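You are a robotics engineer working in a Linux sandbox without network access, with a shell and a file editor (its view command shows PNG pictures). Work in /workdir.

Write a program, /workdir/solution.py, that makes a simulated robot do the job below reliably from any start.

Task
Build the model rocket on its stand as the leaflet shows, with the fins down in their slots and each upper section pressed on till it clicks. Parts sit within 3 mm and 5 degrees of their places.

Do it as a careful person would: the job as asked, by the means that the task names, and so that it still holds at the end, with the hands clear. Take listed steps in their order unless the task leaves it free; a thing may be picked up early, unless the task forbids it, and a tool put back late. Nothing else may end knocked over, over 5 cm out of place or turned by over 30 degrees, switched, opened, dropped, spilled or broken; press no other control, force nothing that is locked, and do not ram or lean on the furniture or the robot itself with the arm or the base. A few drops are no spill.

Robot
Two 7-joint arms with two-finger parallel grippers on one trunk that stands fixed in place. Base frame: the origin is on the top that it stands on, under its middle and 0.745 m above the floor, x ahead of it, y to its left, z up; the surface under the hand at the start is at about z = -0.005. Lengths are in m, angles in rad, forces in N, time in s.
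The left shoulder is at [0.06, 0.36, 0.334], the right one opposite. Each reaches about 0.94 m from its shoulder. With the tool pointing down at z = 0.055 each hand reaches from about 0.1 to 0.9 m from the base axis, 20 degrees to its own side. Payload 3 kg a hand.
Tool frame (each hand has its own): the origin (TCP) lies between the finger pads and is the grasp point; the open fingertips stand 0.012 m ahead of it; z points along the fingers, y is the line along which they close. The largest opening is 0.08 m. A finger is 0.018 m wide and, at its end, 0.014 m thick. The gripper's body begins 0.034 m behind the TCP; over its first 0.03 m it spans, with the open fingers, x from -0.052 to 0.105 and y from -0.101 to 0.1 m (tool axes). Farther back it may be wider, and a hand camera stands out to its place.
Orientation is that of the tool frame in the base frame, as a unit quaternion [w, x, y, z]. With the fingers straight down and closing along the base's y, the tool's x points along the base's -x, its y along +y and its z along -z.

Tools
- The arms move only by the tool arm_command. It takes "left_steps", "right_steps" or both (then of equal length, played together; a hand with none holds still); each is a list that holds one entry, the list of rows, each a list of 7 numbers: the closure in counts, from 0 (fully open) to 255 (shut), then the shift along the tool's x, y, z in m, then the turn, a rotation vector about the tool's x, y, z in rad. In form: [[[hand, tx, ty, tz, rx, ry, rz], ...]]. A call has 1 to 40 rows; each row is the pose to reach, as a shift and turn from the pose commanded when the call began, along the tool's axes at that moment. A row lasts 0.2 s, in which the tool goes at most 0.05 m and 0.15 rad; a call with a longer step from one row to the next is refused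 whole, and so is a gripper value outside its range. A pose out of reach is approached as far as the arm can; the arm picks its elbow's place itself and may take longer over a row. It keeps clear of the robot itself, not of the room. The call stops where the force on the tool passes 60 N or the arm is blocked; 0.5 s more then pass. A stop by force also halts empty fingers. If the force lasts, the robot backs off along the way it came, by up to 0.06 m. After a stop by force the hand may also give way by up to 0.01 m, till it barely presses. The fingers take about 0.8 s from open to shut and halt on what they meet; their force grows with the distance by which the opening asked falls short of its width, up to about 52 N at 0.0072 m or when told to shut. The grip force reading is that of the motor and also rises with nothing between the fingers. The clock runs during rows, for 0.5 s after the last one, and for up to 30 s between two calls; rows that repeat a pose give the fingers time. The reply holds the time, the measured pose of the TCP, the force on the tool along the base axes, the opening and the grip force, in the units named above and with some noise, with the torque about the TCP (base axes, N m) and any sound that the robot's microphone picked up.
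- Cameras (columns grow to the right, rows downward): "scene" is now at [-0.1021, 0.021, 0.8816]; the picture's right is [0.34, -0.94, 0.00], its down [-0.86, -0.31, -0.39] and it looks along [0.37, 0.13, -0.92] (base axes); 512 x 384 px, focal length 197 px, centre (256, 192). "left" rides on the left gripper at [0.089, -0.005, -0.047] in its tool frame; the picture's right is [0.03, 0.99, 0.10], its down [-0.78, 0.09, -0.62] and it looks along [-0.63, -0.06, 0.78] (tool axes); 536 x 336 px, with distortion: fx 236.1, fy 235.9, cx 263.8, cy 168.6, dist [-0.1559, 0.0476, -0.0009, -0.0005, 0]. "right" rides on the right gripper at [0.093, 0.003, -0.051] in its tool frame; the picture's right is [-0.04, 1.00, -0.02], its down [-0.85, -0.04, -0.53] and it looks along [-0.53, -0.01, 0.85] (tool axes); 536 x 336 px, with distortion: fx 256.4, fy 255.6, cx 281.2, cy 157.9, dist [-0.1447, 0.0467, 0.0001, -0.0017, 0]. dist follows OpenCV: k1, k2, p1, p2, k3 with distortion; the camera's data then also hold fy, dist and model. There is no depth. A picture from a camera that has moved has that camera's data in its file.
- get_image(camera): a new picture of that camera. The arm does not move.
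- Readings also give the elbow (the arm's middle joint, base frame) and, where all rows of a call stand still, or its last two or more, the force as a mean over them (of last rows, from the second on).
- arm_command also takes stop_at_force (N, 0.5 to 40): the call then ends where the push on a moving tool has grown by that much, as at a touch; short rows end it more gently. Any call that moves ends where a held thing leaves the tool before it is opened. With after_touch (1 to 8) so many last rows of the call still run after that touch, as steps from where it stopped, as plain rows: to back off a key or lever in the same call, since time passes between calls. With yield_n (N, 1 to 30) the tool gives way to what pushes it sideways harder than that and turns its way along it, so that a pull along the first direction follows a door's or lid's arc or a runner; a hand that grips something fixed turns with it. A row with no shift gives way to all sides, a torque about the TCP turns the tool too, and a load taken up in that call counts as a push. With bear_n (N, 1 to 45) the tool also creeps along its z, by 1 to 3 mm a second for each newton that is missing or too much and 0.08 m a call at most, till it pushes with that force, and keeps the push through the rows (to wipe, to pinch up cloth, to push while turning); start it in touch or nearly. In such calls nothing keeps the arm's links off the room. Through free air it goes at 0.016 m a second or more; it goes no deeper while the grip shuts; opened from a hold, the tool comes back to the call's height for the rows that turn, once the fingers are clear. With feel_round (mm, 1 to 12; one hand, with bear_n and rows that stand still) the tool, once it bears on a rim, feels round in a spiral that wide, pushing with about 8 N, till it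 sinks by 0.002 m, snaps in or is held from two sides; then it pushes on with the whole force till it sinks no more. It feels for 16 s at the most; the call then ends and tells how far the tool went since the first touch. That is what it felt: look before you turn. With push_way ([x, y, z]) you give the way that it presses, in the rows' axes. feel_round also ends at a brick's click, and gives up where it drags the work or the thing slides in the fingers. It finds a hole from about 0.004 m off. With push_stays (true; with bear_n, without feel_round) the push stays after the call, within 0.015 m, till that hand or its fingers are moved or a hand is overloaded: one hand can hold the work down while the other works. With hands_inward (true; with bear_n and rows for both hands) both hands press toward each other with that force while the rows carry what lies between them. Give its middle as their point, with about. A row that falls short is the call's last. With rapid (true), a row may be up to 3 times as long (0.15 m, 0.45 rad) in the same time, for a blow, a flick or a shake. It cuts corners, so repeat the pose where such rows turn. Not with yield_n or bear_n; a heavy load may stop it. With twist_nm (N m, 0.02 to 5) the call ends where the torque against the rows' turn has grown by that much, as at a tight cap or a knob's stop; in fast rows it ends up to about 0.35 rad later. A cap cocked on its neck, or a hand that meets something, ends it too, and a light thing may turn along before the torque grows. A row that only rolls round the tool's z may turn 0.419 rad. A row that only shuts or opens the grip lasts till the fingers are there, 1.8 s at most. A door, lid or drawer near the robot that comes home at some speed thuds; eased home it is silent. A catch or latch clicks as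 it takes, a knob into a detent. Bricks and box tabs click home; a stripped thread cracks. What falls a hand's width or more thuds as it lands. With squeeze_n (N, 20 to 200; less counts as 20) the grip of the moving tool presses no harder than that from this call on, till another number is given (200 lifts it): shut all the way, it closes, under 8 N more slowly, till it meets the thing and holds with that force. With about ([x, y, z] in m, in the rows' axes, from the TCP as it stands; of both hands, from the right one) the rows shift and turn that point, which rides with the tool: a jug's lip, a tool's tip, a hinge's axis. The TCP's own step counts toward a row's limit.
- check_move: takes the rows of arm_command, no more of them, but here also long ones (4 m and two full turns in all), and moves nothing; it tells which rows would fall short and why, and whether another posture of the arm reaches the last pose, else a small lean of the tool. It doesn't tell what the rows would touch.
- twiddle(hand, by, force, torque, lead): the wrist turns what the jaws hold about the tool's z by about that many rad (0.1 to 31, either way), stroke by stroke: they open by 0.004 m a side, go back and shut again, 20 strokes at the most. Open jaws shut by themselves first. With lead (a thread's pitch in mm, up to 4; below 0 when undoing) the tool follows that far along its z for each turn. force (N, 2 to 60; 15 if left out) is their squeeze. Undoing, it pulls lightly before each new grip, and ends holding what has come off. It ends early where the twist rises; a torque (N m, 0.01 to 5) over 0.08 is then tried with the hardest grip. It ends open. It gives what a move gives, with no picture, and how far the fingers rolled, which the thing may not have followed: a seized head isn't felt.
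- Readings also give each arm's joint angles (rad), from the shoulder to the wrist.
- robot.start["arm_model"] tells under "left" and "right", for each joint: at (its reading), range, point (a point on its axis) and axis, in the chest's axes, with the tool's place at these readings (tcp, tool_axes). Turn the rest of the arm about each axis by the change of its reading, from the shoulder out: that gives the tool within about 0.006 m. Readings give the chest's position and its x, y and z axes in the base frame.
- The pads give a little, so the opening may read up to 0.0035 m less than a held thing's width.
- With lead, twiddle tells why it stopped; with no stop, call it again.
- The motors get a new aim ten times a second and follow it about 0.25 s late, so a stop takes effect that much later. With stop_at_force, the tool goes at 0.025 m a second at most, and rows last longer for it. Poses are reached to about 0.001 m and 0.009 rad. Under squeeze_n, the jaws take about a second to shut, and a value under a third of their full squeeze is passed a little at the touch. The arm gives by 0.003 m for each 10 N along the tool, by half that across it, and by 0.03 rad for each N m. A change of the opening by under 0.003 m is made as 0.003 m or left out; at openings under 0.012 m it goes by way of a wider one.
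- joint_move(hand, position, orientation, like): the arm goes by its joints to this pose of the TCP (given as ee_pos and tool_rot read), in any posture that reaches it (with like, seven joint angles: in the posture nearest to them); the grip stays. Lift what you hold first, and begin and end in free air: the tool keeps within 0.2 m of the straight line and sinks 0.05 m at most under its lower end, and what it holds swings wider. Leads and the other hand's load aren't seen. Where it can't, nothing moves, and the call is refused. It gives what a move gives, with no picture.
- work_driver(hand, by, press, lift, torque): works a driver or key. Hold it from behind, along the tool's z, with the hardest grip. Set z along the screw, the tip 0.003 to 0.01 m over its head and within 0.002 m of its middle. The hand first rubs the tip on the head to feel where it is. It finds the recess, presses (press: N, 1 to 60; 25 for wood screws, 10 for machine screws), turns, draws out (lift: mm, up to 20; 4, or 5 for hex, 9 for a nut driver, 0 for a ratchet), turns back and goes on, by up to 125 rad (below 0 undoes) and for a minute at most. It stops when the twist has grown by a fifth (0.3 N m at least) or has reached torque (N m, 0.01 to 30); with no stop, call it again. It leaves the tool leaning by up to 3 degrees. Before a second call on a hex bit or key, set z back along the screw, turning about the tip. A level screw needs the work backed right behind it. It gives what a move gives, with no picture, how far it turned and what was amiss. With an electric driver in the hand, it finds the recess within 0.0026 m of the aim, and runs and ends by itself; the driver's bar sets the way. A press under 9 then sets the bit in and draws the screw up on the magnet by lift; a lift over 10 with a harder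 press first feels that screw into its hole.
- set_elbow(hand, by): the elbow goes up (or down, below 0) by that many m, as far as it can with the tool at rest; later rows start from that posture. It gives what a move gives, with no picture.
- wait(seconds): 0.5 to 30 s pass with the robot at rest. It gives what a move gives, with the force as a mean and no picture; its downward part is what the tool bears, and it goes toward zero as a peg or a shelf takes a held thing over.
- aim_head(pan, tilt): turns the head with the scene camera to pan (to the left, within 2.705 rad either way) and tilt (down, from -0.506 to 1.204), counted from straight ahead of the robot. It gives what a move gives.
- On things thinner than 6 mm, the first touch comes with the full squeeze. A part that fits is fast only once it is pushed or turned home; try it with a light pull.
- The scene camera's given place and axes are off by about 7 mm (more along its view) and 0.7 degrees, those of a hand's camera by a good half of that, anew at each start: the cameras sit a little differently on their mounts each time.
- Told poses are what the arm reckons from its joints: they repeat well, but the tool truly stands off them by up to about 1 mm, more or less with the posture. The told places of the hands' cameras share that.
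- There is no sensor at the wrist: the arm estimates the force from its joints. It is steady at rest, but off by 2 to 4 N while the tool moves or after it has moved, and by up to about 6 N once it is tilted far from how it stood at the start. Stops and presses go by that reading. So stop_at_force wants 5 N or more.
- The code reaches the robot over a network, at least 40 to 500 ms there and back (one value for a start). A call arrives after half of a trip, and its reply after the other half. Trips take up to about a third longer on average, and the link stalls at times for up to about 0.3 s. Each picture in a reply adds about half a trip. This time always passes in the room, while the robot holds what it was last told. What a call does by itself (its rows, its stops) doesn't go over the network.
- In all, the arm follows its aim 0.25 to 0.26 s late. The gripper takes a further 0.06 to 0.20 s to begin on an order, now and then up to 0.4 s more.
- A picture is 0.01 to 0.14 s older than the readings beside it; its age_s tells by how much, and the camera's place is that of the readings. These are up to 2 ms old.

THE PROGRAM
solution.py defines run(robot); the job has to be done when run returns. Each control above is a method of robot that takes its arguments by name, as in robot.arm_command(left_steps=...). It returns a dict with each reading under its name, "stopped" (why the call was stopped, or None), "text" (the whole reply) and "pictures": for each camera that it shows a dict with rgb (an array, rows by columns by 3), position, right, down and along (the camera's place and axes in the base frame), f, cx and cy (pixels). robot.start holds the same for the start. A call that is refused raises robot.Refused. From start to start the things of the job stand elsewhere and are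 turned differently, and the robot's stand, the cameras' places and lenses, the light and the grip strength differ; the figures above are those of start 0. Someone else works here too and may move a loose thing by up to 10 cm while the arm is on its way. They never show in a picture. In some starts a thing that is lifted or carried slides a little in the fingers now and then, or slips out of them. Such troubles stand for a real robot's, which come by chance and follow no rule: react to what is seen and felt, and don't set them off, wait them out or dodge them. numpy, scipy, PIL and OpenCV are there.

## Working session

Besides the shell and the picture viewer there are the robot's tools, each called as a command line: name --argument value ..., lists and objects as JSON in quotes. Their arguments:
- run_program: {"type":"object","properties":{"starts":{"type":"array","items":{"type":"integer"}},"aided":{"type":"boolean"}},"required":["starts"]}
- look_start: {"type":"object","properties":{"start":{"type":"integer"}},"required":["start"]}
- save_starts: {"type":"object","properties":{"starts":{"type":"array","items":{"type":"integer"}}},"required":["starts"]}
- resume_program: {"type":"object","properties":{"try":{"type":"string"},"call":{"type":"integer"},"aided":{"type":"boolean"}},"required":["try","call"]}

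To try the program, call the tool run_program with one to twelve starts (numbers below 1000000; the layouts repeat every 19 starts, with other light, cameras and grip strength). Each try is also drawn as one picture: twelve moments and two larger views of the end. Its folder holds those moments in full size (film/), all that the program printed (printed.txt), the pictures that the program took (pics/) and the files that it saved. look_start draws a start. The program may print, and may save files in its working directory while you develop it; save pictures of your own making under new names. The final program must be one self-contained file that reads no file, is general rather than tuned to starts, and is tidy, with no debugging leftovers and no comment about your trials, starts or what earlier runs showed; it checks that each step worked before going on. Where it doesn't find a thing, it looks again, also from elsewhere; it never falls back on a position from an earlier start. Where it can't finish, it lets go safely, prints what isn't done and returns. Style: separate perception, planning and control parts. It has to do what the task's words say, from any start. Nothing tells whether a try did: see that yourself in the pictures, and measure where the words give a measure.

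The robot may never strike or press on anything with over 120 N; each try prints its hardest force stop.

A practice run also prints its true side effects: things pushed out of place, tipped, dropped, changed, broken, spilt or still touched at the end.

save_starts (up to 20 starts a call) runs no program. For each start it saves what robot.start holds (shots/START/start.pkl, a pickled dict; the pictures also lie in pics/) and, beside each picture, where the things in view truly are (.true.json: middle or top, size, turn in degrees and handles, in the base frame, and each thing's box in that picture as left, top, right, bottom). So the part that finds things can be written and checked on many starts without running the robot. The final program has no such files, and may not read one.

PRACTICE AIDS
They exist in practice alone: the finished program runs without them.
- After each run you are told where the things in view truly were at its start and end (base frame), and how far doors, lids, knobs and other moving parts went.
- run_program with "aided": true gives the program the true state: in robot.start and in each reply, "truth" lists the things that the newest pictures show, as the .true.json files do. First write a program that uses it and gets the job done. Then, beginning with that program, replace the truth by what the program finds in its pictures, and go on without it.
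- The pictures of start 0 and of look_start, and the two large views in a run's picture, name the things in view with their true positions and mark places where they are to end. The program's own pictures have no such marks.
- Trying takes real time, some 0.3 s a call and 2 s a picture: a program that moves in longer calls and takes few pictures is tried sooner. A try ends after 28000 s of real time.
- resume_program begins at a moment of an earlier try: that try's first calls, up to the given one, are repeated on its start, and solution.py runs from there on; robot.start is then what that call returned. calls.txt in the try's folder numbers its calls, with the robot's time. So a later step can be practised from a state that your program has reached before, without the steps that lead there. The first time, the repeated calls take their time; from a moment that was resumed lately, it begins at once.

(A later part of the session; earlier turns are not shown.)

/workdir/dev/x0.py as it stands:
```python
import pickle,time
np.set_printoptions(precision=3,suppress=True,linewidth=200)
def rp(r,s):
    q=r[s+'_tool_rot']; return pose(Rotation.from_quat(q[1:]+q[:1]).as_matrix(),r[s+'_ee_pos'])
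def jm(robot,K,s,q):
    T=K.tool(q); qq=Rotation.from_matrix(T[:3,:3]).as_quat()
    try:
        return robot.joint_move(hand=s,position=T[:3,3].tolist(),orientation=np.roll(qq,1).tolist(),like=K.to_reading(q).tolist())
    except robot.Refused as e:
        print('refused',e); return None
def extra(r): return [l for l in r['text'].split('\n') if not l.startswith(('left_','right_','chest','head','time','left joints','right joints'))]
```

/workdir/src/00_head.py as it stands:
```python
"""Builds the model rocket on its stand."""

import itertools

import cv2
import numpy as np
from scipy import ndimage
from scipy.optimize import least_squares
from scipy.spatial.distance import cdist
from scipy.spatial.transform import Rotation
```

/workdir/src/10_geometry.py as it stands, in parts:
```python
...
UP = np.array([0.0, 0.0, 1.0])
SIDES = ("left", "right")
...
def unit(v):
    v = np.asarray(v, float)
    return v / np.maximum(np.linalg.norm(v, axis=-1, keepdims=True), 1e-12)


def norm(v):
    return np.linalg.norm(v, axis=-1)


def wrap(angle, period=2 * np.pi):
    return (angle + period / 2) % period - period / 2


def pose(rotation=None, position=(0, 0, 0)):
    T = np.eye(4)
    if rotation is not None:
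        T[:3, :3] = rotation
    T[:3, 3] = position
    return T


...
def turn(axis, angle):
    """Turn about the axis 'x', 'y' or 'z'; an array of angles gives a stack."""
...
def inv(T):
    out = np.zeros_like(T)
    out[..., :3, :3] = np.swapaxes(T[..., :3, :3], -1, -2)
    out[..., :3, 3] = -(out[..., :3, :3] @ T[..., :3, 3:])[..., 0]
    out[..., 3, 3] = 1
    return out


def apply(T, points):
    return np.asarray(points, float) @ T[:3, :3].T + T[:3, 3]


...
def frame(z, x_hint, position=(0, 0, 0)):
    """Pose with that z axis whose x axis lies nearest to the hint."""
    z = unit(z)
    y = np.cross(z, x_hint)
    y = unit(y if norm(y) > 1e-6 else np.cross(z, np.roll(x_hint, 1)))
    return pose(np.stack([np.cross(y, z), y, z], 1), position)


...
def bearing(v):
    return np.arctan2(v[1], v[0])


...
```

run_program --starts '[2,3,5,8,10,11,13,14,16,17]' --aided true

```text
start 2: the program ran to its end; ended at 145 s after 99 calls; force stops 0; side effects: none; picture: runs/009_start2/film.png
truly, at the start (base frame, m): rocket stand middle [0.212, 0.236, 0.033], turned -12.0 degrees; fin can middle [0.292, -0.188, 0.026], turned -7.0 degrees; rocket fin middle [0.276, -0.252, 0.025], turned 37.0 degrees; rocket fin middle [0.307, -0.292, 0.025], turned 37.0 degrees; rocket fin middle [0.33, -0.338, 0.025], turned 39.0 degrees; body tube middle [0.421, 0.059, 0.018], turned -69.0 degrees; payload bay middle [0.304, -0.031, 0.016], turned -23.0 degrees; nose cone middle [0.227, -0.107, 0.012], turned -57.0 degrees; leaflet middle [0.604, 0.263, 0.122], turned 49.0 degrees; leaflet middle [0.623, -0.173, 0.122], turned -93.0 degrees; leaflet middle [0.606, -0.613, 0.122], turned -109.0 degrees; planet carrier middle [0.419, -0.476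, 0.011], turned -140.0 degrees; stub antenna middle [0.83, 0.29, 0.014], turned 93.0 degrees; flight camera middle [0.877, 0.191, 0.008], turned 101.0 degrees; fin holder middle [0.308, -0.291, 0.007], turned -53.0 degrees
truly, at the end (base frame, m): rocket stand middle [0.212, 0.236, 0.033], turned -12.0 degrees; fin can middle [0.292, -0.188, 0.026], turned -7.0 degrees; rocket fin middle [0.276, -0.252, 0.025], turned 37.0 degrees; rocket fin middle [0.307, -0.292, 0.025], turned 37.0 degrees; rocket fin middle [0.33, -0.338, 0.025], turned 39.0 degrees; payload bay middle [0.304, -0.031, 0.016], turned -23.0 degrees; nose cone middle [0.227, -0.107, 0.012], turned -57.0 degrees; fin holder middle [0.308, -0.291, 0.007], turned -53.0 degrees; leaflet middle [0.623, -0.173, 0.122], turned -93.0 degrees; planet carrier middle [0.419, -0.476, 0.011], turned -140.0 degrees

start 3: the program ran to its end; ended at 120 s after 98 calls; force stops 0; side effects: none; picture: runs/009_start3/film.png
truly, at the start (base frame, m): rocket stand middle [0.167, 0.108, 0.029], turned -85.0 degrees; fin can middle [0.374, 0.117, 0.022], turned -165.0 degrees; rocket fin middle [0.272, -0.202, 0.02], turned -15.0 degrees; body tube middle [0.352, -0.003, 0.013], turned -31.0 degrees; payload bay middle [0.18, -0.132, 0.011], turned 107.0 degrees; nose cone middle [0.337, 0.263, 0.006], turned -94.0 degrees; leaflet middle [0.643, 0.256, 0.115], turned 68.0 degrees; leaflet middle [0.556, -0.172, 0.115], turned -117.0 degrees; leaflet middle [0.428, -0.593, 0.115], turned -114.0 degrees; fin holder middle [0.285, -0.158, 0.0], turned -105.0 degrees; planet carrier middle [0.268, -0.466, 0.005], turned -120.0 degrees; ring gear middle [0.176, -0.407, 0.005],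 turned -105.0 degrees
truly, at the end (base frame, m): rocket stand middle [0.167, 0.108, 0.029], turned -85.0 degrees; fin can middle [0.374, 0.117, 0.022], turned -165.0 degrees; rocket fin middle [0.296, -0.113, 0.02], turned -15.0 degrees; rocket fin middle [0.284, -0.157, 0.02], turned -15.0 degrees; rocket fin middle [0.272, -0.202, 0.02], turned -15.0 degrees; payload bay middle [0.18, -0.132, 0.011], turned 107.0 degrees; nose cone middle [0.337, 0.263, 0.006], turned -94.0 degrees; fin holder middle [0.285, -0.158, 0.0], turned -105.0 degrees; ring gear middle [0.176, -0.407, 0.005], turned -105.0 degrees; leaflet middle [0.556, -0.172, 0.115], turned -117.0 degrees; planet carrier middle [0.268, -0.466, 0.005], turned -120.0 degrees

start 5: the program ran to its end; ended at 137 s after 95 calls; force stops 0; side effects: none; picture: runs/009_start5/film.png
truly, at the start (base frame, m): rocket stand middle [0.146, -0.122, 0.026], turned -5.0 degrees; fin can middle [0.28, 0.206, 0.019], turned 155.0 degrees; rocket fin middle [0.352, -0.1, 0.017], turned 11.0 degrees; rocket fin middle [0.361, -0.15, 0.017], turned 11.0 degrees; rocket fin middle [0.37, -0.199, 0.017], turned 11.0 degrees; body tube middle [0.183, 0.039, 0.011], turned -135.0 degrees; payload bay middle [0.414, -0.002, 0.009], turned 132.0 degrees; nose cone middle [0.362, 0.092, 0.004], turned -119.0 degrees; planet carrier middle [0.483, -0.514, 0.003], turned -96.0 degrees; leaflet middle [0.612, -0.096, 0.118], turned -77.0 degrees; ring gear middle [0.35, -0.537, 0.006], turned -78.0 degrees; leaflet middle [0.672, -0.536, 0.118], turned -78.0 degrees; gearbox bridge middle [0.502, -0.712, -0.006], turned -33.0 degrees; gearbox base middle [0.359, -0.747, 0.021], turned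 -62.0 degrees; deck plate middle [0.876, -0.064, 0.009], turned 160.0 degrees; deck trestle middle [0.876, -0.064, -0.004], turned 70.0 degrees
truly, at the end (base frame, m): rocket stand middle [0.146, -0.122, 0.026], turned -5.0 degrees; fin can middle [0.28, 0.206, 0.019], turned 155.0 degrees; rocket fin middle [0.352, -0.1, 0.017], turned 11.0 degrees; rocket fin middle [0.361, -0.15, 0.017], turned 11.0 degrees; rocket fin middle [0.37, -0.199, 0.017], turned 11.0 degrees; body tube middle [0.183, 0.039, 0.011], turned -135.0 degrees; payload bay middle [0.414, -0.002, 0.009], turned 132.0 degrees; nose cone middle [0.362, 0.092, 0.004], turned -119.0 degrees; fin holder middle [0.362, -0.15, -0.001], turned -79.0 degrees; leaflet middle [0.612, -0.096, 0.118], turned -77.0 degrees; leaflet middle [0.486, 0.323, 0.118], turned 109.0 degrees

start 8: the program ran to its end; ended at 124 s after 98 calls; force stops 0; side effects: none; picture: runs/009_start8/film.png
truly, at the start (base frame, m): rocket stand middle [0.151, -0.052, 0.035], turned 75.0 degrees; fin can middle [0.153, 0.253, 0.029], turned -160.0 degrees; rocket fin middle [0.23, -0.158, 0.027], turned 16.0 degrees; rocket fin middle [0.243, -0.204, 0.027], turned 16.0 degrees; rocket fin middle [0.257, -0.25, 0.027], turned 16.0 degrees; body tube middle [0.33, -0.022, 0.02], turned -145.0 degrees; payload bay middle [0.259, 0.149, 0.018], turned -95.0 degrees; nose cone middle [0.368, 0.072, 0.014], turned 178.0 degrees; leaflet middle [0.6, -0.044, 0.138], turned -80.0 degrees; planet carrier middle [0.479, -0.409, 0.012], turned -60.0 degrees; ring gear middle [0.345, -0.437, 0.014], turned -109.0 degrees; leaflet middle [0.677, -0.478, 0.138], turned -80.0 degrees; leaflet middle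 [0.514, 0.388, 0.138], turned 151.0 degrees; quadcopter frame middle [0.937, 0.259, 0.015], turned 131.0 degrees; gearbox base middle [0.348, -0.614, 0.027], turned -60.0 degrees; fin holder middle [0.244, -0.204, 0.008], turned -74.0 degrees
truly, at the end (base frame, m): rocket stand middle [0.151, -0.052, 0.035], turned 75.0 degrees; fin can middle [0.104, 0.189, 0.029], turned -159.0 degrees; rocket fin middle [0.23, -0.158, 0.027], turned 16.0 degrees; rocket fin middle [0.243, -0.204, 0.027], turned 16.0 degrees; rocket fin middle [0.257, -0.25, 0.027], turned 16.0 degrees; body tube middle [0.33, -0.022, 0.02], turned -145.0 degrees; payload bay middle [0.259, 0.149, 0.018], turned -95.0 degrees; nose cone middle [0.368, 0.072, 0.014], turned 178.0 degrees; fin holder middle [0.244, -0.204, 0.008], turned -74.0 degrees; leaflet middle [0.6, -0.044, 0.138], turned -80.0 degrees; ring gear middle [0.345, -0.437, 0.014], turned -109.0 degrees; planet carrier middle [0.479, -0.409, 0.012], turned -60.0 degrees

start 10: the program ran to its end; ended at 127 s after 96 calls; force stops 0; side effects: none; picture: runs/009_start10/film.png
truly, at the start (base frame, m): rocket stand middle [0.148, -0.152, 0.03], turned 49.0 degrees; fin can middle [0.231, 0.098, 0.024], turned 73.0 degrees; rocket fin middle [0.323, -0.142, 0.023], turned 20.0 degrees; body tube middle [0.122, 0.097, 0.015], turned 67.0 degrees; payload bay middle [0.249, 0.255, 0.014], turned 144.0 degrees; nose cone middle [0.077, 0.231, 0.009], turned 96.0 degrees; leaflet middle [0.628, -0.452, 0.117], turned -92.0 degrees; leaflet middle [0.501, -0.038, 0.117], turned -85.0 degrees; deck plate middle [0.754, 0.024, 0.015], turned 154.0 degrees; deck trestle middle [0.754, 0.024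, 0.001], turned 64.0 degrees; planet carrier middle [0.406, -0.353, 0.007], turned -46.0 degrees; gearbox bridge middle [0.48, -0.534, -0.002], turned -108.0 degrees; deck nut middle [0.808, -0.014, 0.002], turned 68.0 degrees; ring gear middle [0.317, -0.42, 0.01], turned -77.0 degrees; quadcopter frame middle [0.772, 0.318, 0.011], turned 162.0 degrees; deck nut middle [0.858, -0.105, 0.002], turned 97.0 degrees
truly, at the end (base frame, m): rocket stand middle [0.148, -0.152, 0.03], turned 49.0 degrees; rocket fin middle [0.288, -0.039, 0.023], turned 19.0 degrees; rocket fin middle [0.304, -0.091, 0.023], turned 20.0 degrees; rocket fin middle [0.323, -0.142, 0.023], turned 20.0 degrees; fin holder middle [0.305, -0.091, 0.004], turned -70.0 degrees; leaflet middle [0.501, -0.038, 0.117], turned -85.0 degrees; planet carrier middle [0.406, -0.353, 0.007], turned -46.0 degrees; ring gear middle [0.317, -0.42, 0.01], turned -77.0 degrees

start 11: the program ran to its end; ended at 189 s after 100 calls; force stops 0; side effects: none; picture: runs/009_start11/film.png
truly, at the start (base frame, m): rocket stand middle [0.086, -0.198, 0.028], turned -20.0 degrees; fin can middle [0.131, 0.115, 0.021], turned -172.0 degrees; rocket fin middle [0.317, -0.135, 0.02], turned 8.0 degrees; rocket fin middle [0.324, -0.183, 0.02], turned 8.0 degrees; rocket fin middle [0.33, -0.231, 0.02], turned 8.0 degrees; body tube middle [0.378, 0.047, 0.013], turned -89.0 degrees; payload bay middle [0.268, 0.154, 0.011], turned -68.0 degrees; nose cone middle [0.218, 0.068, 0.007], turned 175.0 degrees; leaflet middle [0.554, -0.208, 0.119], turned -88.0 degrees; ring gear middle [0.288, -0.514, 0.007], turned -139.0 degrees; planet carrier middle [0.404, -0.572, 0.006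], turned -87.0 degrees; fin holder middle [0.325, -0.183, 0.002], turned -82.0 degrees; leaflet middle [0.559, -0.643, 0.119], turned -88.0 degrees; leaflet middle [0.56, 0.24, 0.119], turned 103.0 degrees; gearbox base middle [0.216, -0.701, 0.019], turned -34.0 degrees; gearbox bridge middle [0.378, -0.781, -0.004], turned -79.0 degrees
truly, at the end (base frame, m): rocket stand middle [0.086, -0.198, 0.028], turned -20.0 degrees; fin can middle [0.131, 0.115, 0.021], turned -172.0 degrees; rocket fin middle [0.317, -0.135, 0.02], turned 8.0 degrees; rocket fin middle [0.324, -0.183, 0.02], turned 8.0 degrees; rocket fin middle [0.33, -0.231, 0.02], turned 8.0 degrees; body tube middle [0.378, 0.047, 0.013], turned -89.0 degrees; payload bay middle [0.268, 0.154, 0.011], turned -68.0 degrees; nose cone middle [0.218, 0.068, 0.007], turned 175.0 degrees; fin holder middle [0.325, -0.183, 0.002], turned -82.0 degrees; leaflet middle [0.554, -0.208, 0.119], turned -88.0 degrees; ring gear middle [0.288, -0.514, 0.007], turned -139.0 degrees; planet carrier middle [0.404, -0.572, 0.006], turned -87.0 degrees

start 13: the program ran to its end; ended at 130 s after 96 calls; force stops 0; side effects: none; picture: runs/009_start13/film.png
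truly, at the start (base frame, m): rocket stand middle [0.17, -0.243, 0.034], turned -1.0 degrees; fin can middle [0.236, 0.122, 0.027], turned 112.0 degrees; rocket fin middle [0.293, -0.071, 0.025], turned -9.0 degrees; body tube middle [0.058, 0.166, 0.019], turned -139.0 degrees; payload bay middle [0.376, -0.025, 0.017], turned 148.0 degrees; nose cone middle [0.162, -0.028, 0.012], turned 55.0 degrees; ring gear middle [0.296, -0.493, 0.011], turned -44.0 degrees; gearbox bridge middle [0.458, -0.588, 0.001], turned -99.0 degrees; planet carrier middle [0.417, -0.477, 0.01], turned -130.0 degrees; gearbox base middle [0.3, -0.689, 0.026], turned -103.0 degrees; leaflet middle [0.565, -0.094, 0.129], turned -85.0 degrees; leaflet middle [0.616, -0.532, 0.129], turned -85.0 degrees; fin holder middle [0.281, -0.118, 0.006], turned -99.0 degrees
truly, at the end (base frame, m): rocket stand middle [0.17, -0.243, 0.034], turned -1.0 degrees; fin can middle [0.236, 0.122, 0.027], turned 112.0 degrees; rocket fin middle [0.293, -0.071, 0.025], turned -9.0 degrees; rocket fin middle [0.28, -0.118, 0.025], turned -9.0 degrees; rocket fin middle [0.272, -0.166, 0.025], turned -9.0 degrees; body tube middle [0.058, 0.166, 0.019], turned -139.0 degrees; nose cone middle [0.162, -0.028, 0.012], turned 55.0 degrees; fin holder middle [0.281, -0.118, 0.006], turned -99.0 degrees; leaflet middle [0.565, -0.094, 0.129], turned -85.0 degrees

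start 14: the program ran to its end; ended at 142 s after 103 calls; force stops 0; side effects: none; picture: runs/009_start14/film.png
truly, at the start (base frame, m): rocket stand middle [0.201, 0.035, 0.035], turned -155.0 degrees; fin can middle [0.176, 0.18, 0.028], turned -123.0 degrees; rocket fin middle [0.197, -0.092, 0.026], turned 9.0 degrees; rocket fin middle [0.203, -0.139, 0.026], turned 10.0 degrees; rocket fin middle [0.214, -0.185, 0.026], turned 9.0 degrees; body tube middle [0.28, 0.234, 0.019], turned 111.0 degrees; payload bay middle [0.34, 0.044, 0.017], turned 177.0 degrees; nose cone middle [0.278, 0.322, 0.012], turned -155.0 degrees; leaflet middle [0.545, 0.0, 0.119], turned -73.0 degrees; planet carrier middle [0.535, -0.401, 0.01], turned -38.0 degrees; leaflet middle [0.689, -0.419, 0.119], turned -89.0 degrees; ring gear middle [0.35, -0.443, 0.011], turned -32.0 degrees; leaflet middle [0.502, 0.442, 0.119], turned 136.0 degrees; gearbox bridge middle [0.528, -0.54, 0.001], turned -61.0 degrees; gearbox base middle [0.421, -0.604, 0.025], turned -62.0 degrees
truly, at the end (base frame, m): rocket stand middle [0.201, 0.035, 0.035], turned -155.0 degrees; fin can middle [0.176, 0.18, 0.028], turned -123.0 degrees; rocket fin middle [0.197, -0.092, 0.026], turned 9.0 degrees; rocket fin middle [0.203, -0.139, 0.026], turned 10.0 degrees; rocket fin middle [0.214, -0.185, 0.026], turned 9.0 degrees; body tube middle [0.28, 0.234, 0.019], turned 111.0 degrees; nose cone middle [0.278, 0.322, 0.012], turned -155.0 degrees; fin holder middle [0.208, -0.138, 0.006], turned -81.0 degrees; leaflet middle [0.545, 0.0, 0.119], turned -73.0 degrees; ring gear middle [0.35, -0.443, 0.011], turned -32.0 degrees; planet carrier middle [0.535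, -0.401, 0.01], turned -38.0 degrees

start 16: the program ran to its end; ended at 161 s after 100 calls; force stops 0; side effects: none; picture: runs/009_start16/film.png
truly, at the start (base frame, m): rocket stand middle [0.223, -0.053, 0.026], turned -119.0 degrees; fin can middle [0.094, -0.205, 0.02], turned -2.0 degrees; rocket fin middle [0.36, -0.158, 0.019], turned 22.0 degrees; rocket fin middle [0.377, -0.207, 0.019], turned 22.0 degrees; rocket fin middle [0.396, -0.254, 0.019], turned 22.0 degrees; body tube middle [0.437, -0.056, 0.011], turned -42.0 degrees; payload bay middle [0.189, 0.129, 0.009], turned -71.0 degrees; nose cone middle [0.112, 0.087, 0.005], turned 46.0 degrees; leaflet middle [0.633, -0.038, 0.113], turned -79.0 degrees; planet carrier middle [0.537, -0.493, 0.003], turned -28.0 degrees; leaflet middle [0.697, -0.506, 0.113], turned -88.0 degrees; ring gear middle [0.356, -0.49, 0.005], turned -42.0 degrees; quadcopter frame middle [0.835, 0.189, 0.006], turned 162.0 degrees; gearbox bridge middle [0.545, -0.65, -0.006], turned -87.0 degrees; gearbox base middle [0.433, -0.662, 0.018], turned -85.0 degrees; leaflet middle [0.478, 0.362, 0.113], turned 96.0 degrees
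truly, at the end (base frame, m): rocket stand middle [0.223, -0.053, 0.026], turned -119.0 degrees; fin can middle [0.094, -0.205, 0.02], turned -2.0 degrees; rocket fin middle [0.36, -0.158, 0.019], turned 22.0 degrees; rocket fin middle [0.377, -0.207, 0.019], turned 22.0 degrees; rocket fin middle [0.396, -0.254, 0.019], turned 22.0 degrees; body tube middle [0.437, -0.056, 0.011], turned -42.0 degrees; payload bay middle [0.189, 0.129, 0.009], turned -71.0 degrees; nose cone middle [0.112, 0.087, 0.005], turned 46.0 degrees; fin holder middle [0.378, -0.206, 0.0], turned -68.0 degrees; leaflet middle [0.633, -0.038, 0.113], turned -79.0 degrees; ring gear middle [0.356, -0.49, 0.005], turned -42.0 degrees; planet carrier middle [0.537, -0.493, 0.003], turned -28.0 degrees

start 17: the program ran to its end; ended at 142 s after 93 calls; force stops 0; side effects: none; picture: runs/009_start17/film.png
truly, at the start (base frame, m): rocket stand middle [0.248, -0.031, 0.033], turned 41.0 degrees; fin can middle [0.17, -0.243, 0.026], turned 97.0 degrees; rocket fin middle [0.267, -0.196, 0.026], turned -10.0 degrees; rocket fin middle [0.255, -0.245, 0.026], turned -11.0 degrees; rocket fin middle [0.245, -0.295, 0.026], turned -11.0 degrees; body tube middle [0.4, 0.125, 0.018], turned -82.0 degrees; payload bay middle [0.334, -0.278, 0.016], turned 62.0 degrees; nose cone middle [0.229, 0.243, 0.012], turned -103.0 degrees; leaflet middle [0.422, -0.66, 0.123], turned -103.0 degrees; leaflet middle [0.5, -0.237, 0.123], turned -106.0 degrees; planet carrier middle [0.264, -0.553, 0.012], turned -109.0 degrees; leaflet middle [0.604, 0.191, 0.123], turned 72.0 degrees; deck plate middle [0.738, -0.287, 0.018], turned 171.0 degrees; deck trestle middle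 [0.738, -0.287, 0.004], turned 81.0 degrees; fin holder middle [0.256, -0.245, 0.007], turned -101.0 degrees; flight camera middle [0.875, 0.062, 0.009], turned 18.0 degrees
truly, at the end (base frame, m): rocket stand middle [0.248, -0.031, 0.033], turned 41.0 degrees; fin can middle [0.17, -0.243, 0.026], turned 97.0 degrees; rocket fin middle [0.267, -0.196, 0.026], turned -10.0 degrees; rocket fin middle [0.255, -0.245, 0.026], turned -11.0 degrees; rocket fin middle [0.245, -0.295, 0.026], turned -11.0 degrees; body tube middle [0.4, 0.125, 0.018], turned -82.0 degrees; payload bay middle [0.334, -0.278, 0.016], turned 62.0 degrees; fin holder middle [0.256, -0.245, 0.007], turned -101.0 degrees; leaflet middle [0.5, -0.237, 0.123], turned -106.0 degrees; planet carrier middle [0.264, -0.553, 0.012], turned -109.0 degrees; leaflet middle [0.422, -0.66, 0.123], turned -103.0 degrees
```

```bash
cd /workdir; for r in runs/009*; do echo $r; cut -c1-220 $r/printed.txt | grep -v '^ *$' | head -8; done
```

```text
runs/009_start10
fail payload bay
fail nose cone
fail nose cone
fail rocket stand
runs/009_start11
DEV left [-1.45   0.385  0.304 -2.356 -0.142  3.314 -1.63 ] [-1.438  0.387  0.248 -2.34  -0.387  3.31  -1.413] []
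runs/009_start13
DEV right [-0.515 -0.058  0.044 -1.79  -0.236  1.126  0.311] [-0.7   -0.059  0.222 -1.791 -0.227  1.128  0.303] []
fail rocket stand
fail payload bay
runs/009_start14
DEV right [ 1.816  0.04  -0.808 -2.645  1.686  3.155 -0.699] [ 1.593  0.035 -0.585 -2.642  1.691  3.168 -0.711] []
runs/009_start16
DEV right [-0.908 -0.019  0.486 -2.421 -0.376  1.689 -0.462] [-0.754 -0.024  0.328 -2.424 -0.374  1.692 -0.463] []
DEV left [ 1.097 -0.064 -0.51  -1.964  0.159  2.249 -0.725] [ 0.937 -0.058 -0.354 -1.962  0.176  2.245 -0.734] []
runs/009_start17
fail body tube
fail fin can
fail payload bay
runs/009_start2
runs/009_start3
fail fin holder
runs/009_start5
fail fin can
DEV left [-0.975  0.092 -0.028 -2.603 -0.906  3.434 -0.932] [-0.817  0.096 -0.195 -2.588 -0.974  3.437 -0.865] []
fail payload bay
runs/009_start8
DEV right [-0.724  0.075  0.223 -1.515  0.054  1.334  1.036] [-0.885  0.084  0.396 -1.511  0.04   1.332  1.049] []
fail fin can
```

```bash
cd /workdir; cat > src/20_shapes.py <<'E'
# ======================================================================================
# PERCEPTION: shapes. A shape gives points on its edges and tells what it hides.
# ======================================================================================

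MM = 0.001


def along_lines(lines, spacing):
    """Points and directions along straight lines, keeping off their ends."""
    points, ways = [np.zeros((0, 3))], [np.zeros((0, 3))]
    for a, b in np.asarray(lines, float):
        count = max(1, int(norm(b - a) / spacing + 0.37))
        points.append(a + (b - a) * ((np.arange(count) + 1) / (count + 1))[:, None])
        ways.append(np.tile(unit(b - a), (count, 1)))
    return np.vstack(points), np.vstack(ways)


def loop_lines(corners):
    return list(zip(corners, np.roll(corners, -1, 0)))


def prism(outline, axis, low, high):
    """The two end faces of a convex outline drawn out along an axis."""
    return [np.insert(np.array(outline, float), axis, level, 1) for level in (low, high)]


def box(xs, ys, zs):
    return prism([(xs[0], ys[0]), (xs[1], ys[0]), (xs[1], ys[1]), (xs[0], ys[1])], 2, *zs)


class Blocks:
    """A shape made of convex prisms."""

    def __init__(self, prisms, spacing, lines=None):
        self.prisms = prisms
        self.corners = np.vstack([np.vstack(faces) for faces in prisms])
        self.planes = [np.unique(ConvexHull(np.vstack(faces)).equations.round(9), axis=0)
                       for faces in prisms]
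        if lines is None:
            lines = [line for a, b in prisms for line in loop_lines(a) + loop_lines(b) + list(zip(a, b))]
        self.points, self.ways = along_lines(lines, spacing)

    def edges(self, eye):
        return self.points, self.ways, np.ones(len(self.points), bool)

    def hides(self, points, eye, grown):
        """Whether the shape, grown by that much, lies between each point and the eye."""
        hidden = np.zeros(len(points), bool)
        for planes in self.planes:
            start = points @ planes[:, :3].T + planes[:, 3] - grown
            rate = (eye - points) @ planes[:, :3].T + 1e-12
            cross = -start / rate
            hidden |= np.where(rate < 0, cross, 0).max(1) < np.where(rate > 0, cross, 1).min(1)
        return hidden


class Turned:
    """A shape turned round its z axis. The side and the rings are (radius, height) pairs."""

    def __init__(self, side, rings, bore=(0.0, 0.0), spacing=1.5 * MM):
        self.side, self.bore = np.array(side, float), bore
        self.radius, self.height = self.side.max(0)
        round_about = np.arange(24) * np.pi / 12
        self.corners = np.vstack([self.ring(r, z, round_about)[0] for r, z in side])
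        parts = [self.ring(r, z, np.linspace(0, 2 * np.pi, min(120, int(2 * np.pi * r / spacing)), False))
                 for r, z in rings]
        self.points, self.ways = (np.vstack(column) for column in zip(*parts))
        flank = [((r, 0, z), (r2, 0, z2)) for (r, z), (r2, z2) in zip(side, side[1:]) if z2 - z > 0.5 * MM]
        self.flank = along_lines(flank, spacing)

    @staticmethod
    def ring(radius, height, angles):
        c, s = np.cos(angles), np.sin(angles)
        return np.c_[radius * c, radius * s, np.full(len(c), height)], np.c_[-s, c, 0 * c]

    def edges(self, eye):
        (r, _, z), (dr, _, dz) = self.flank[0].T, self.flank[1].T
        cosine = (r + dr / dz * (eye[2] - z)) / max(norm(eye[:2]), 1e-9)
        points, ways, valid = [self.points], [self.ways], [np.ones(len(self.points), bool)]
        for sign in (1, -1):
            angle = bearing(eye) + sign * np.arccos(np.clip(cosine, -1, 1))
            points.append(np.c_[r * np.cos(angle), r * np.sin(angle), z])
            ways.append(np.c_[dr * np.cos(angle), dr * np.sin(angle), dz])
            valid.append(abs(cosine) < 0.95)
        return np.vstack(points), np.vstack(ways), np.concatenate(valid)

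    def radius_at(self, z):
        return np.interp(z, self.side[:, 1], self.side[:, 0])

    def contains(self, points, grown):
        r, z = norm(points[..., :2]), points[..., 2]
        inside = (z > -grown) & (z < self.height + grown) & (r < self.radius_at(z - grown) + grown)
        return inside & ((r > self.bore[0] - grown) | (z > self.bore[1] - grown))

    def hides(self, points, eye, grown):
        rays = unit(eye - points)
        offset = points - UP * self.height / 2
        nearest = -np.sum(offset * rays, 1)
        size = np.hypot(self.radius, self.height / 2) + abs(grown)
        half = np.sqrt(np.maximum(size ** 2 - norm(offset) ** 2 + nearest ** 2, 0))
        first, last = np.maximum(nearest - half, 0), np.minimum(nearest + half, norm(eye - points))
        near = last > first
        steps = first[near, None] + (last - first)[near, None] * np.linspace(0.02, 1, 50) ** 1.4
        hidden = np.zeros(len(points), bool)
        hidden[near] = self.contains(points[near, None] + rays[near, None] * steps[..., None], grown).any(1)
        return hidden


class SlottedCan(Turned):
    """The fin can: three T-slots run down from its top, the first along its x axis."""

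    def __init__(self, radius, shoulder, spigot, height, bore, back, lip, pocket, neck, floor):
        side = [(radius, 0), (radius, shoulder), (spigot, shoulder + 1e-6), (spigot, height)]
        super().__init__(side, side + [(bore, height)], (bore, 1.0), 1.2 * MM)
        self.back, self.lip, self.pocket, self.neck, self.floor = back, lip, pocket, neck, floor
        whole = ~self.in_slot(self.points, -0.7 * MM)
        mouth, rim = np.sqrt(spigot ** 2 - neck ** 2), np.sqrt(radius ** 2 - neck ** 2)
        top = [(mouth, neck), (lip, neck), (lip, pocket), (back, pocket)]
        top = [(x, y, height) for x, y in top + [(x, -y) for x, y in top[::-1]]]
        down = [line for y in (neck, -neck) for line in (
            ((mouth, y, height), (mouth, y, shoulder)), ((mouth, y, shoulder), (rim, y, shoulder)),
            ((rim, y, shoulder), (rim, y, floor)))]
        points, ways = (np.vstack(column) for column in zip(
            along_lines(list(zip(top, top[1:])), 0.9 * MM), along_lines(down, 2 * MM)))
        thirds = turn("z", np.arange(3) * THIRD)
        self.points = np.vstack([self.points[whole]] + [apply(T, points) for T in thirds])
        self.ways = np.vstack([self.ways[whole]] + [apply(T, ways) for T in thirds])

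    def in_slot(self, points, grown):
        angle = wrap(np.arctan2(points[..., 1], points[..., 0]), THIRD)
        r = norm(points[..., :2])
        x, y = r * np.cos(angle), abs(r * np.sin(angle))
        width = np.where(x < self.lip - grown, self.pocket, self.neck) - grown
        return (x > self.back + grown) & (y < width) & (points[..., 2] > self.floor)

    def contains(self, points, grown):
        inside = super().contains(points, grown)
        inside[inside] = ~self.in_slot(points[inside], grown)
        return inside


E
cat > src/22_views.py <<'E'
# ======================================================================================
# PERCEPTION: pictures, and the edges of a shape in them
# ======================================================================================

def told_pose(picture):
    """A picture's camera pose as the robot tells it: x right, y down, z ahead."""
    u, _, vt = np.linalg.svd(np.stack([picture[k] for k in ("right", "down", "along")], 1))
    return pose(u @ vt, picture["position"])


def pick(image, pixels):
    """The image's values at (column, row) positions of any array shape."""
    flat = pixels.reshape(-1, 2).astype(np.float32)
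    grid = np.zeros((len(flat) // 512 + 1, 512, 2), np.float32)
    grid.reshape(-1, 2)[:len(flat)] = flat
    values = cv2.remap(image, grid, None, cv2.INTER_LINEAR, borderMode=cv2.BORDER_REPLICATE)
    return values.reshape((-1,) + image.shape[2:])[:len(flat)].reshape(pixels.shape[:-1] + image.shape[2:])


class View:
    """A picture with its camera. A hand camera's view also knows its tool and fingers."""

    # Brightness and two colour differences; colour counts more, as shadows have none.
    CHANNELS = np.array([[0.33, 0.34, 0.33], [0.9, -0.9, 0], [-0.4, -0.4, 0.8]], np.float32)

    def __init__(self, picture, side=None, tool=None, opening=0.0):
        self.rgb = np.ascontiguousarray(picture["rgb"])
        self.size = np.array(self.rgb.shape[1::-1])
        self.focal = np.array([picture["f"], picture.get("fy", picture["f"])], float)
        self.centre = np.array([picture["cx"], picture["cy"]], float) + PIXEL_SHIFT
        self.dist = np.array(picture.get("dist", np.zeros(5)), float)
        self.side, self.tool, self.opening = side, tool, opening
        self.told = told_pose(picture)
        self.place(self.told)
        self.smooth = cv2.GaussianBlur(self.rgb.astype(np.float32), (0, 0), 0.7)
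        self.tones = self.smooth @ self.CHANNELS.T
        self.screens = [] if tool is None else [(finger_shape(opening), tool)]

    def place(self, T):
        self.pose, self.to_camera, self.eye = T, inv(T), T[:3, 3]

    def pixels(self, local):
        """Where points given in the camera's frame show."""
        k1, k2, p1, p2, k3 = self.dist
        depth = np.maximum(local[..., 2], 1e-4)
        x, y = local[..., 0] / depth, local[..., 1] / depth
        r2 = np.minimum(x * x + y * y, 4.0)
        radial = 1 + r2 * (k1 + r2 * (k2 + r2 * k3))
        bent = [x * radial + 2 * p1 * x * y + p2 * (r2 + 2 * x * x),
                y * radial + p1 * (r2 + 2 * y * y) + 2 * p2 * x * y]
        return np.stack(bent, -1) * self.focal + self.centre

    def project(self, points):
        return self.pixels(apply(self.to_camera, points))

    def frames(self, points, border=3):
        """Whether the points lie inside the picture."""
        local = apply(self.to_camera, points)
        pixels = self.pixels(local)
        ahead = local[..., 2] > 0.6 * norm(local[..., :2])
        return ahead & (pixels > border).all(-1) & (pixels < self.size - 1 - border).all(-1)

    def shows(self, points, screens=(), grown=2 * MM):
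        """Whether the points lie in the picture, hidden by no finger and no (shape, pose)."""
        shown = self.frames(points)
        for shape, T in self.screens + list(screens):
            if shown.any():
                back = np.linalg.inv(T)
                shown[shown] = ~shape.hides(apply(back, points[shown]), apply(back, self.eye), grown)
        return shown

    def local_rays(self, pixels):
        seen = ((np.asarray(pixels, float) - self.centre) / self.focal).reshape(-1, 1, 2)
        steps = (cv2.TERM_CRITERIA_COUNT, 30, 0)
        flat = cv2.undistortPointsIter(seen, np.eye(3), self.dist, None, None, steps)[:, 0]
        return unit(np.c_[flat, np.ones(len(flat))])


class Trace:
    """The edge points of a posed shape that a view shows, and the picture's edges near them."""

    def __init__(self, view, shape, T, screens=()):
        self.view = view
        eye = apply(np.linalg.inv(T), view.eye)
        points, ways, shown = shape.edges(eye)
        shown &= norm(np.cross(ways, unit(eye - points))) > 0.25
        shown[shown] = view.shows(apply(T, points[shown]), screens)
        shown[shown] = ~shape.hides(points[shown], eye, -0.15 * MM)
        self.index, self.points, self.ways = np.flatnonzero(shown), points[shown], ways[shown]
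        self.aim(view.to_camera @ T)

    def aim(self, to_camera):
        self.pixels = self.view.pixels(apply(to_camera, self.points))
        way = unit(self.view.pixels(apply(to_camera, self.points + 1e-4 * self.ways)) - self.pixels)
        self.normals = way[:, ::-1] * [1, -1]

    def match(self, reach):
        """Takes the best edge within that many pixels across each point."""
        steps = np.arange(-reach - 1, reach + 1.01, 0.5)
        sideways = self.normals[:, None, None, ::-1] * [1, -1] * np.array([-1.2, 0, 1.2])[:, None]
        grid = self.pixels[:, None, None] + self.normals[:, None, None] * steps[:, None, None] + sideways
        profile = pick(self.view.tones, grid).mean(2)
        slope = norm(profile[:, 2:] - profile[:, :-2])
        left, middle, right = slope[:, :-2], slope[:, 1:-1], slope[:, 2:]
        merit = ((middle >= left) & (middle > right)) * middle / (middle + 12)
        best = (merit * np.exp(-(steps[2:-2] / reach) ** 2)).argmax(1)
        rows = np.arange(len(best))
        a, b, c = left[rows, best], middle[rows, best], right[rows, best]
        offset = steps[2:-2][best] + np.clip(0.25 * (c - a) / np.maximum(2 * b - a - c, 1e-6), -.25, .25)
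        self.found = self.pixels + self.normals * offset[:, None]
        self.weights = np.clip((b - 2) / 6, 0, 1) * (merit[rows, best] > 0)
        return self

    def misses(self, to_camera):
        """Distances in pixels from the matched edges, for a pose in the camera's frame."""
        return np.sum((self.view.pixels(apply(to_camera, self.points)) - self.found) * self.normals, 1)


def robust_solve(misses, weights, x, width, noise=1.0, rounds=4):
    """Minimises the misses, with little regard for those beyond width, plus |x| squared.

    Returns the solution and its covariance."""
    base, start = misses(x), x
    J = np.stack([(misses(x + step) - base) / 1e-3 for step in np.eye(len(x)) * 1e-3], 1)
    for _ in range(rounds):
        miss = base + J @ (x - start)
        w = weights / (1 + (miss / width) ** 2) ** 2 / noise ** 2
        H = J.T @ (J * w[:, None]) + np.eye(len(x))
        x = x - np.linalg.solve(H, J.T @ (w * miss) + x)
    return x, np.linalg.inv(H)


E
sed -i 's/^from scipy.spatial.distance/from scipy.spatial import ConvexHull\nfrom scipy.spatial.distance/' src/00_head.py
sed -i 's/^SIDES = .*/SIDES = ("left", "right")\nTHIRD = 2 * np.pi \/ 3/' src/10_geometry.py
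cat > dev/load.py <<'E'
import sys,glob,pickle,time,os
for f in sorted(glob.glob('/workdir/src/*.py')): exec(compile(open(f).read(),f,'exec'))
exec(open('/workdir/dev/x0.py').read())
SETS=sorted(glob.glob('/workdir/runs/00[79]_*/data.pkl'))
def tile(view,pts,centre,w,out=400,gamma=0.8,cols=None):
    c=np.round(centre); im=cv2.getRectSubPix(view.rgb,(w|1,w|1),(float(c[0]),float(c[1]))); k=out/(w|1)
    im=cv2.resize(im,(out,out),interpolation=cv2.INTER_CUBIC); im=(255*(im/255)**gamma).astype(np.uint8)
    for i,p in enumerate(pts):
        v=(p-c+(w|1)/2)*k
        if 0<=v[0]<out-1 and 0<=v[1]<out-1: im[int(v[1]-.5):int(v[1]-.5)+2,int(v[0]-.5):int(v[0]-.5)+2]=(0,255,0) if cols is None else cols[i]
    return im
def sheet(tiles,n,name='/workdir/v/a.png'):
    tiles=list(tiles)
    while len(tiles)%n: tiles.append(tiles[0]*0)
    cv2.imwrite(name,np.vstack([np.hstack(tiles[i:i+n]) for i in range(0,len(tiles),n)])[:,:,::-1])
E
cat > src/21_tmp.py <<'E'
PIXEL_SHIFT=-0.5
def finger_shape(opening):
    w=opening/2/MM
    out=[]
    for s in (1,-1):
        out+= [prism(np.array([(s*(w+y),z) for y,z in o])*MM,0,-x*MM,x*MM) for o,x in (([(0,12),(14,12),(15,-6),(0,-6)],9),([(8,-6),(17,-6),(27,-24),(27,-36),(17,-36),(15,-20)],10.5))]
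    return Blocks(out,1)
E
cat > t13.py <<'E'
exec(open('dev/load.py').read())
# sharpness ranking + side views rectified in the plane through the axis
rows=[]
for f in SETS:
    D=pickle.load(open(f,'rb'))
    for s in SIDES:
        g=[cv2.cvtColor(d['pic']['rgb'],cv2.COLOR_RGB2GRAY).astype(float) for d in D if d['side']==s and d['tag']=='survey']
        rows.append('%s %s sh%.0f n%.1f f%.0f'%(f.split('/')[-2][9:],s[0],np.percentile(abs(np.diff(g,axis=2)),99.8),np.median(abs(np.diff(g,2,axis=2))),[d for d in D if d['side']==s][0]['pic']['f']))
print(' | '.join(rows))
E
python3 t13.py
```

```text
0 l sh93 n3.0 f236 | 0 r sh111 n2.0 f256 | 1 l sh59 n3.0 f279 | 1 r sh79 n3.0 f248 | 6 l sh91 n3.0 f251 | 6 r sh134 n3.0 f293 | 10 l sh62 n2.0 f292 | 10 r sh68 n2.0 f234 | 11 l sh62 n1.0 f266 | 11 r sh101 n2.0 f265 | 13 l sh92 n2.0 f227 | 13 r sh70 n1.0 f283 | 14 l sh66 n3.0 f269 | 14 r sh90 n3.0 f273 | 16 l sh109 n2.0 f284 | 16 r sh59 n2.0 f238 | 17 l sh100 n2.0 f295 | 17 r sh98 n2.0 f284 | 2 l sh79 n2.0 f282 | 2 r sh99 n4.0 f276 | 3 l sh91 n2.0 f285 | 3 r sh98 n2.0 f278 | 5 l sh100 n3.0 f253 | 5 r sh117 n2.0 f235 | 8 l sh90 n1.0 f284 | 8 r sh73 n1.0 f263
```

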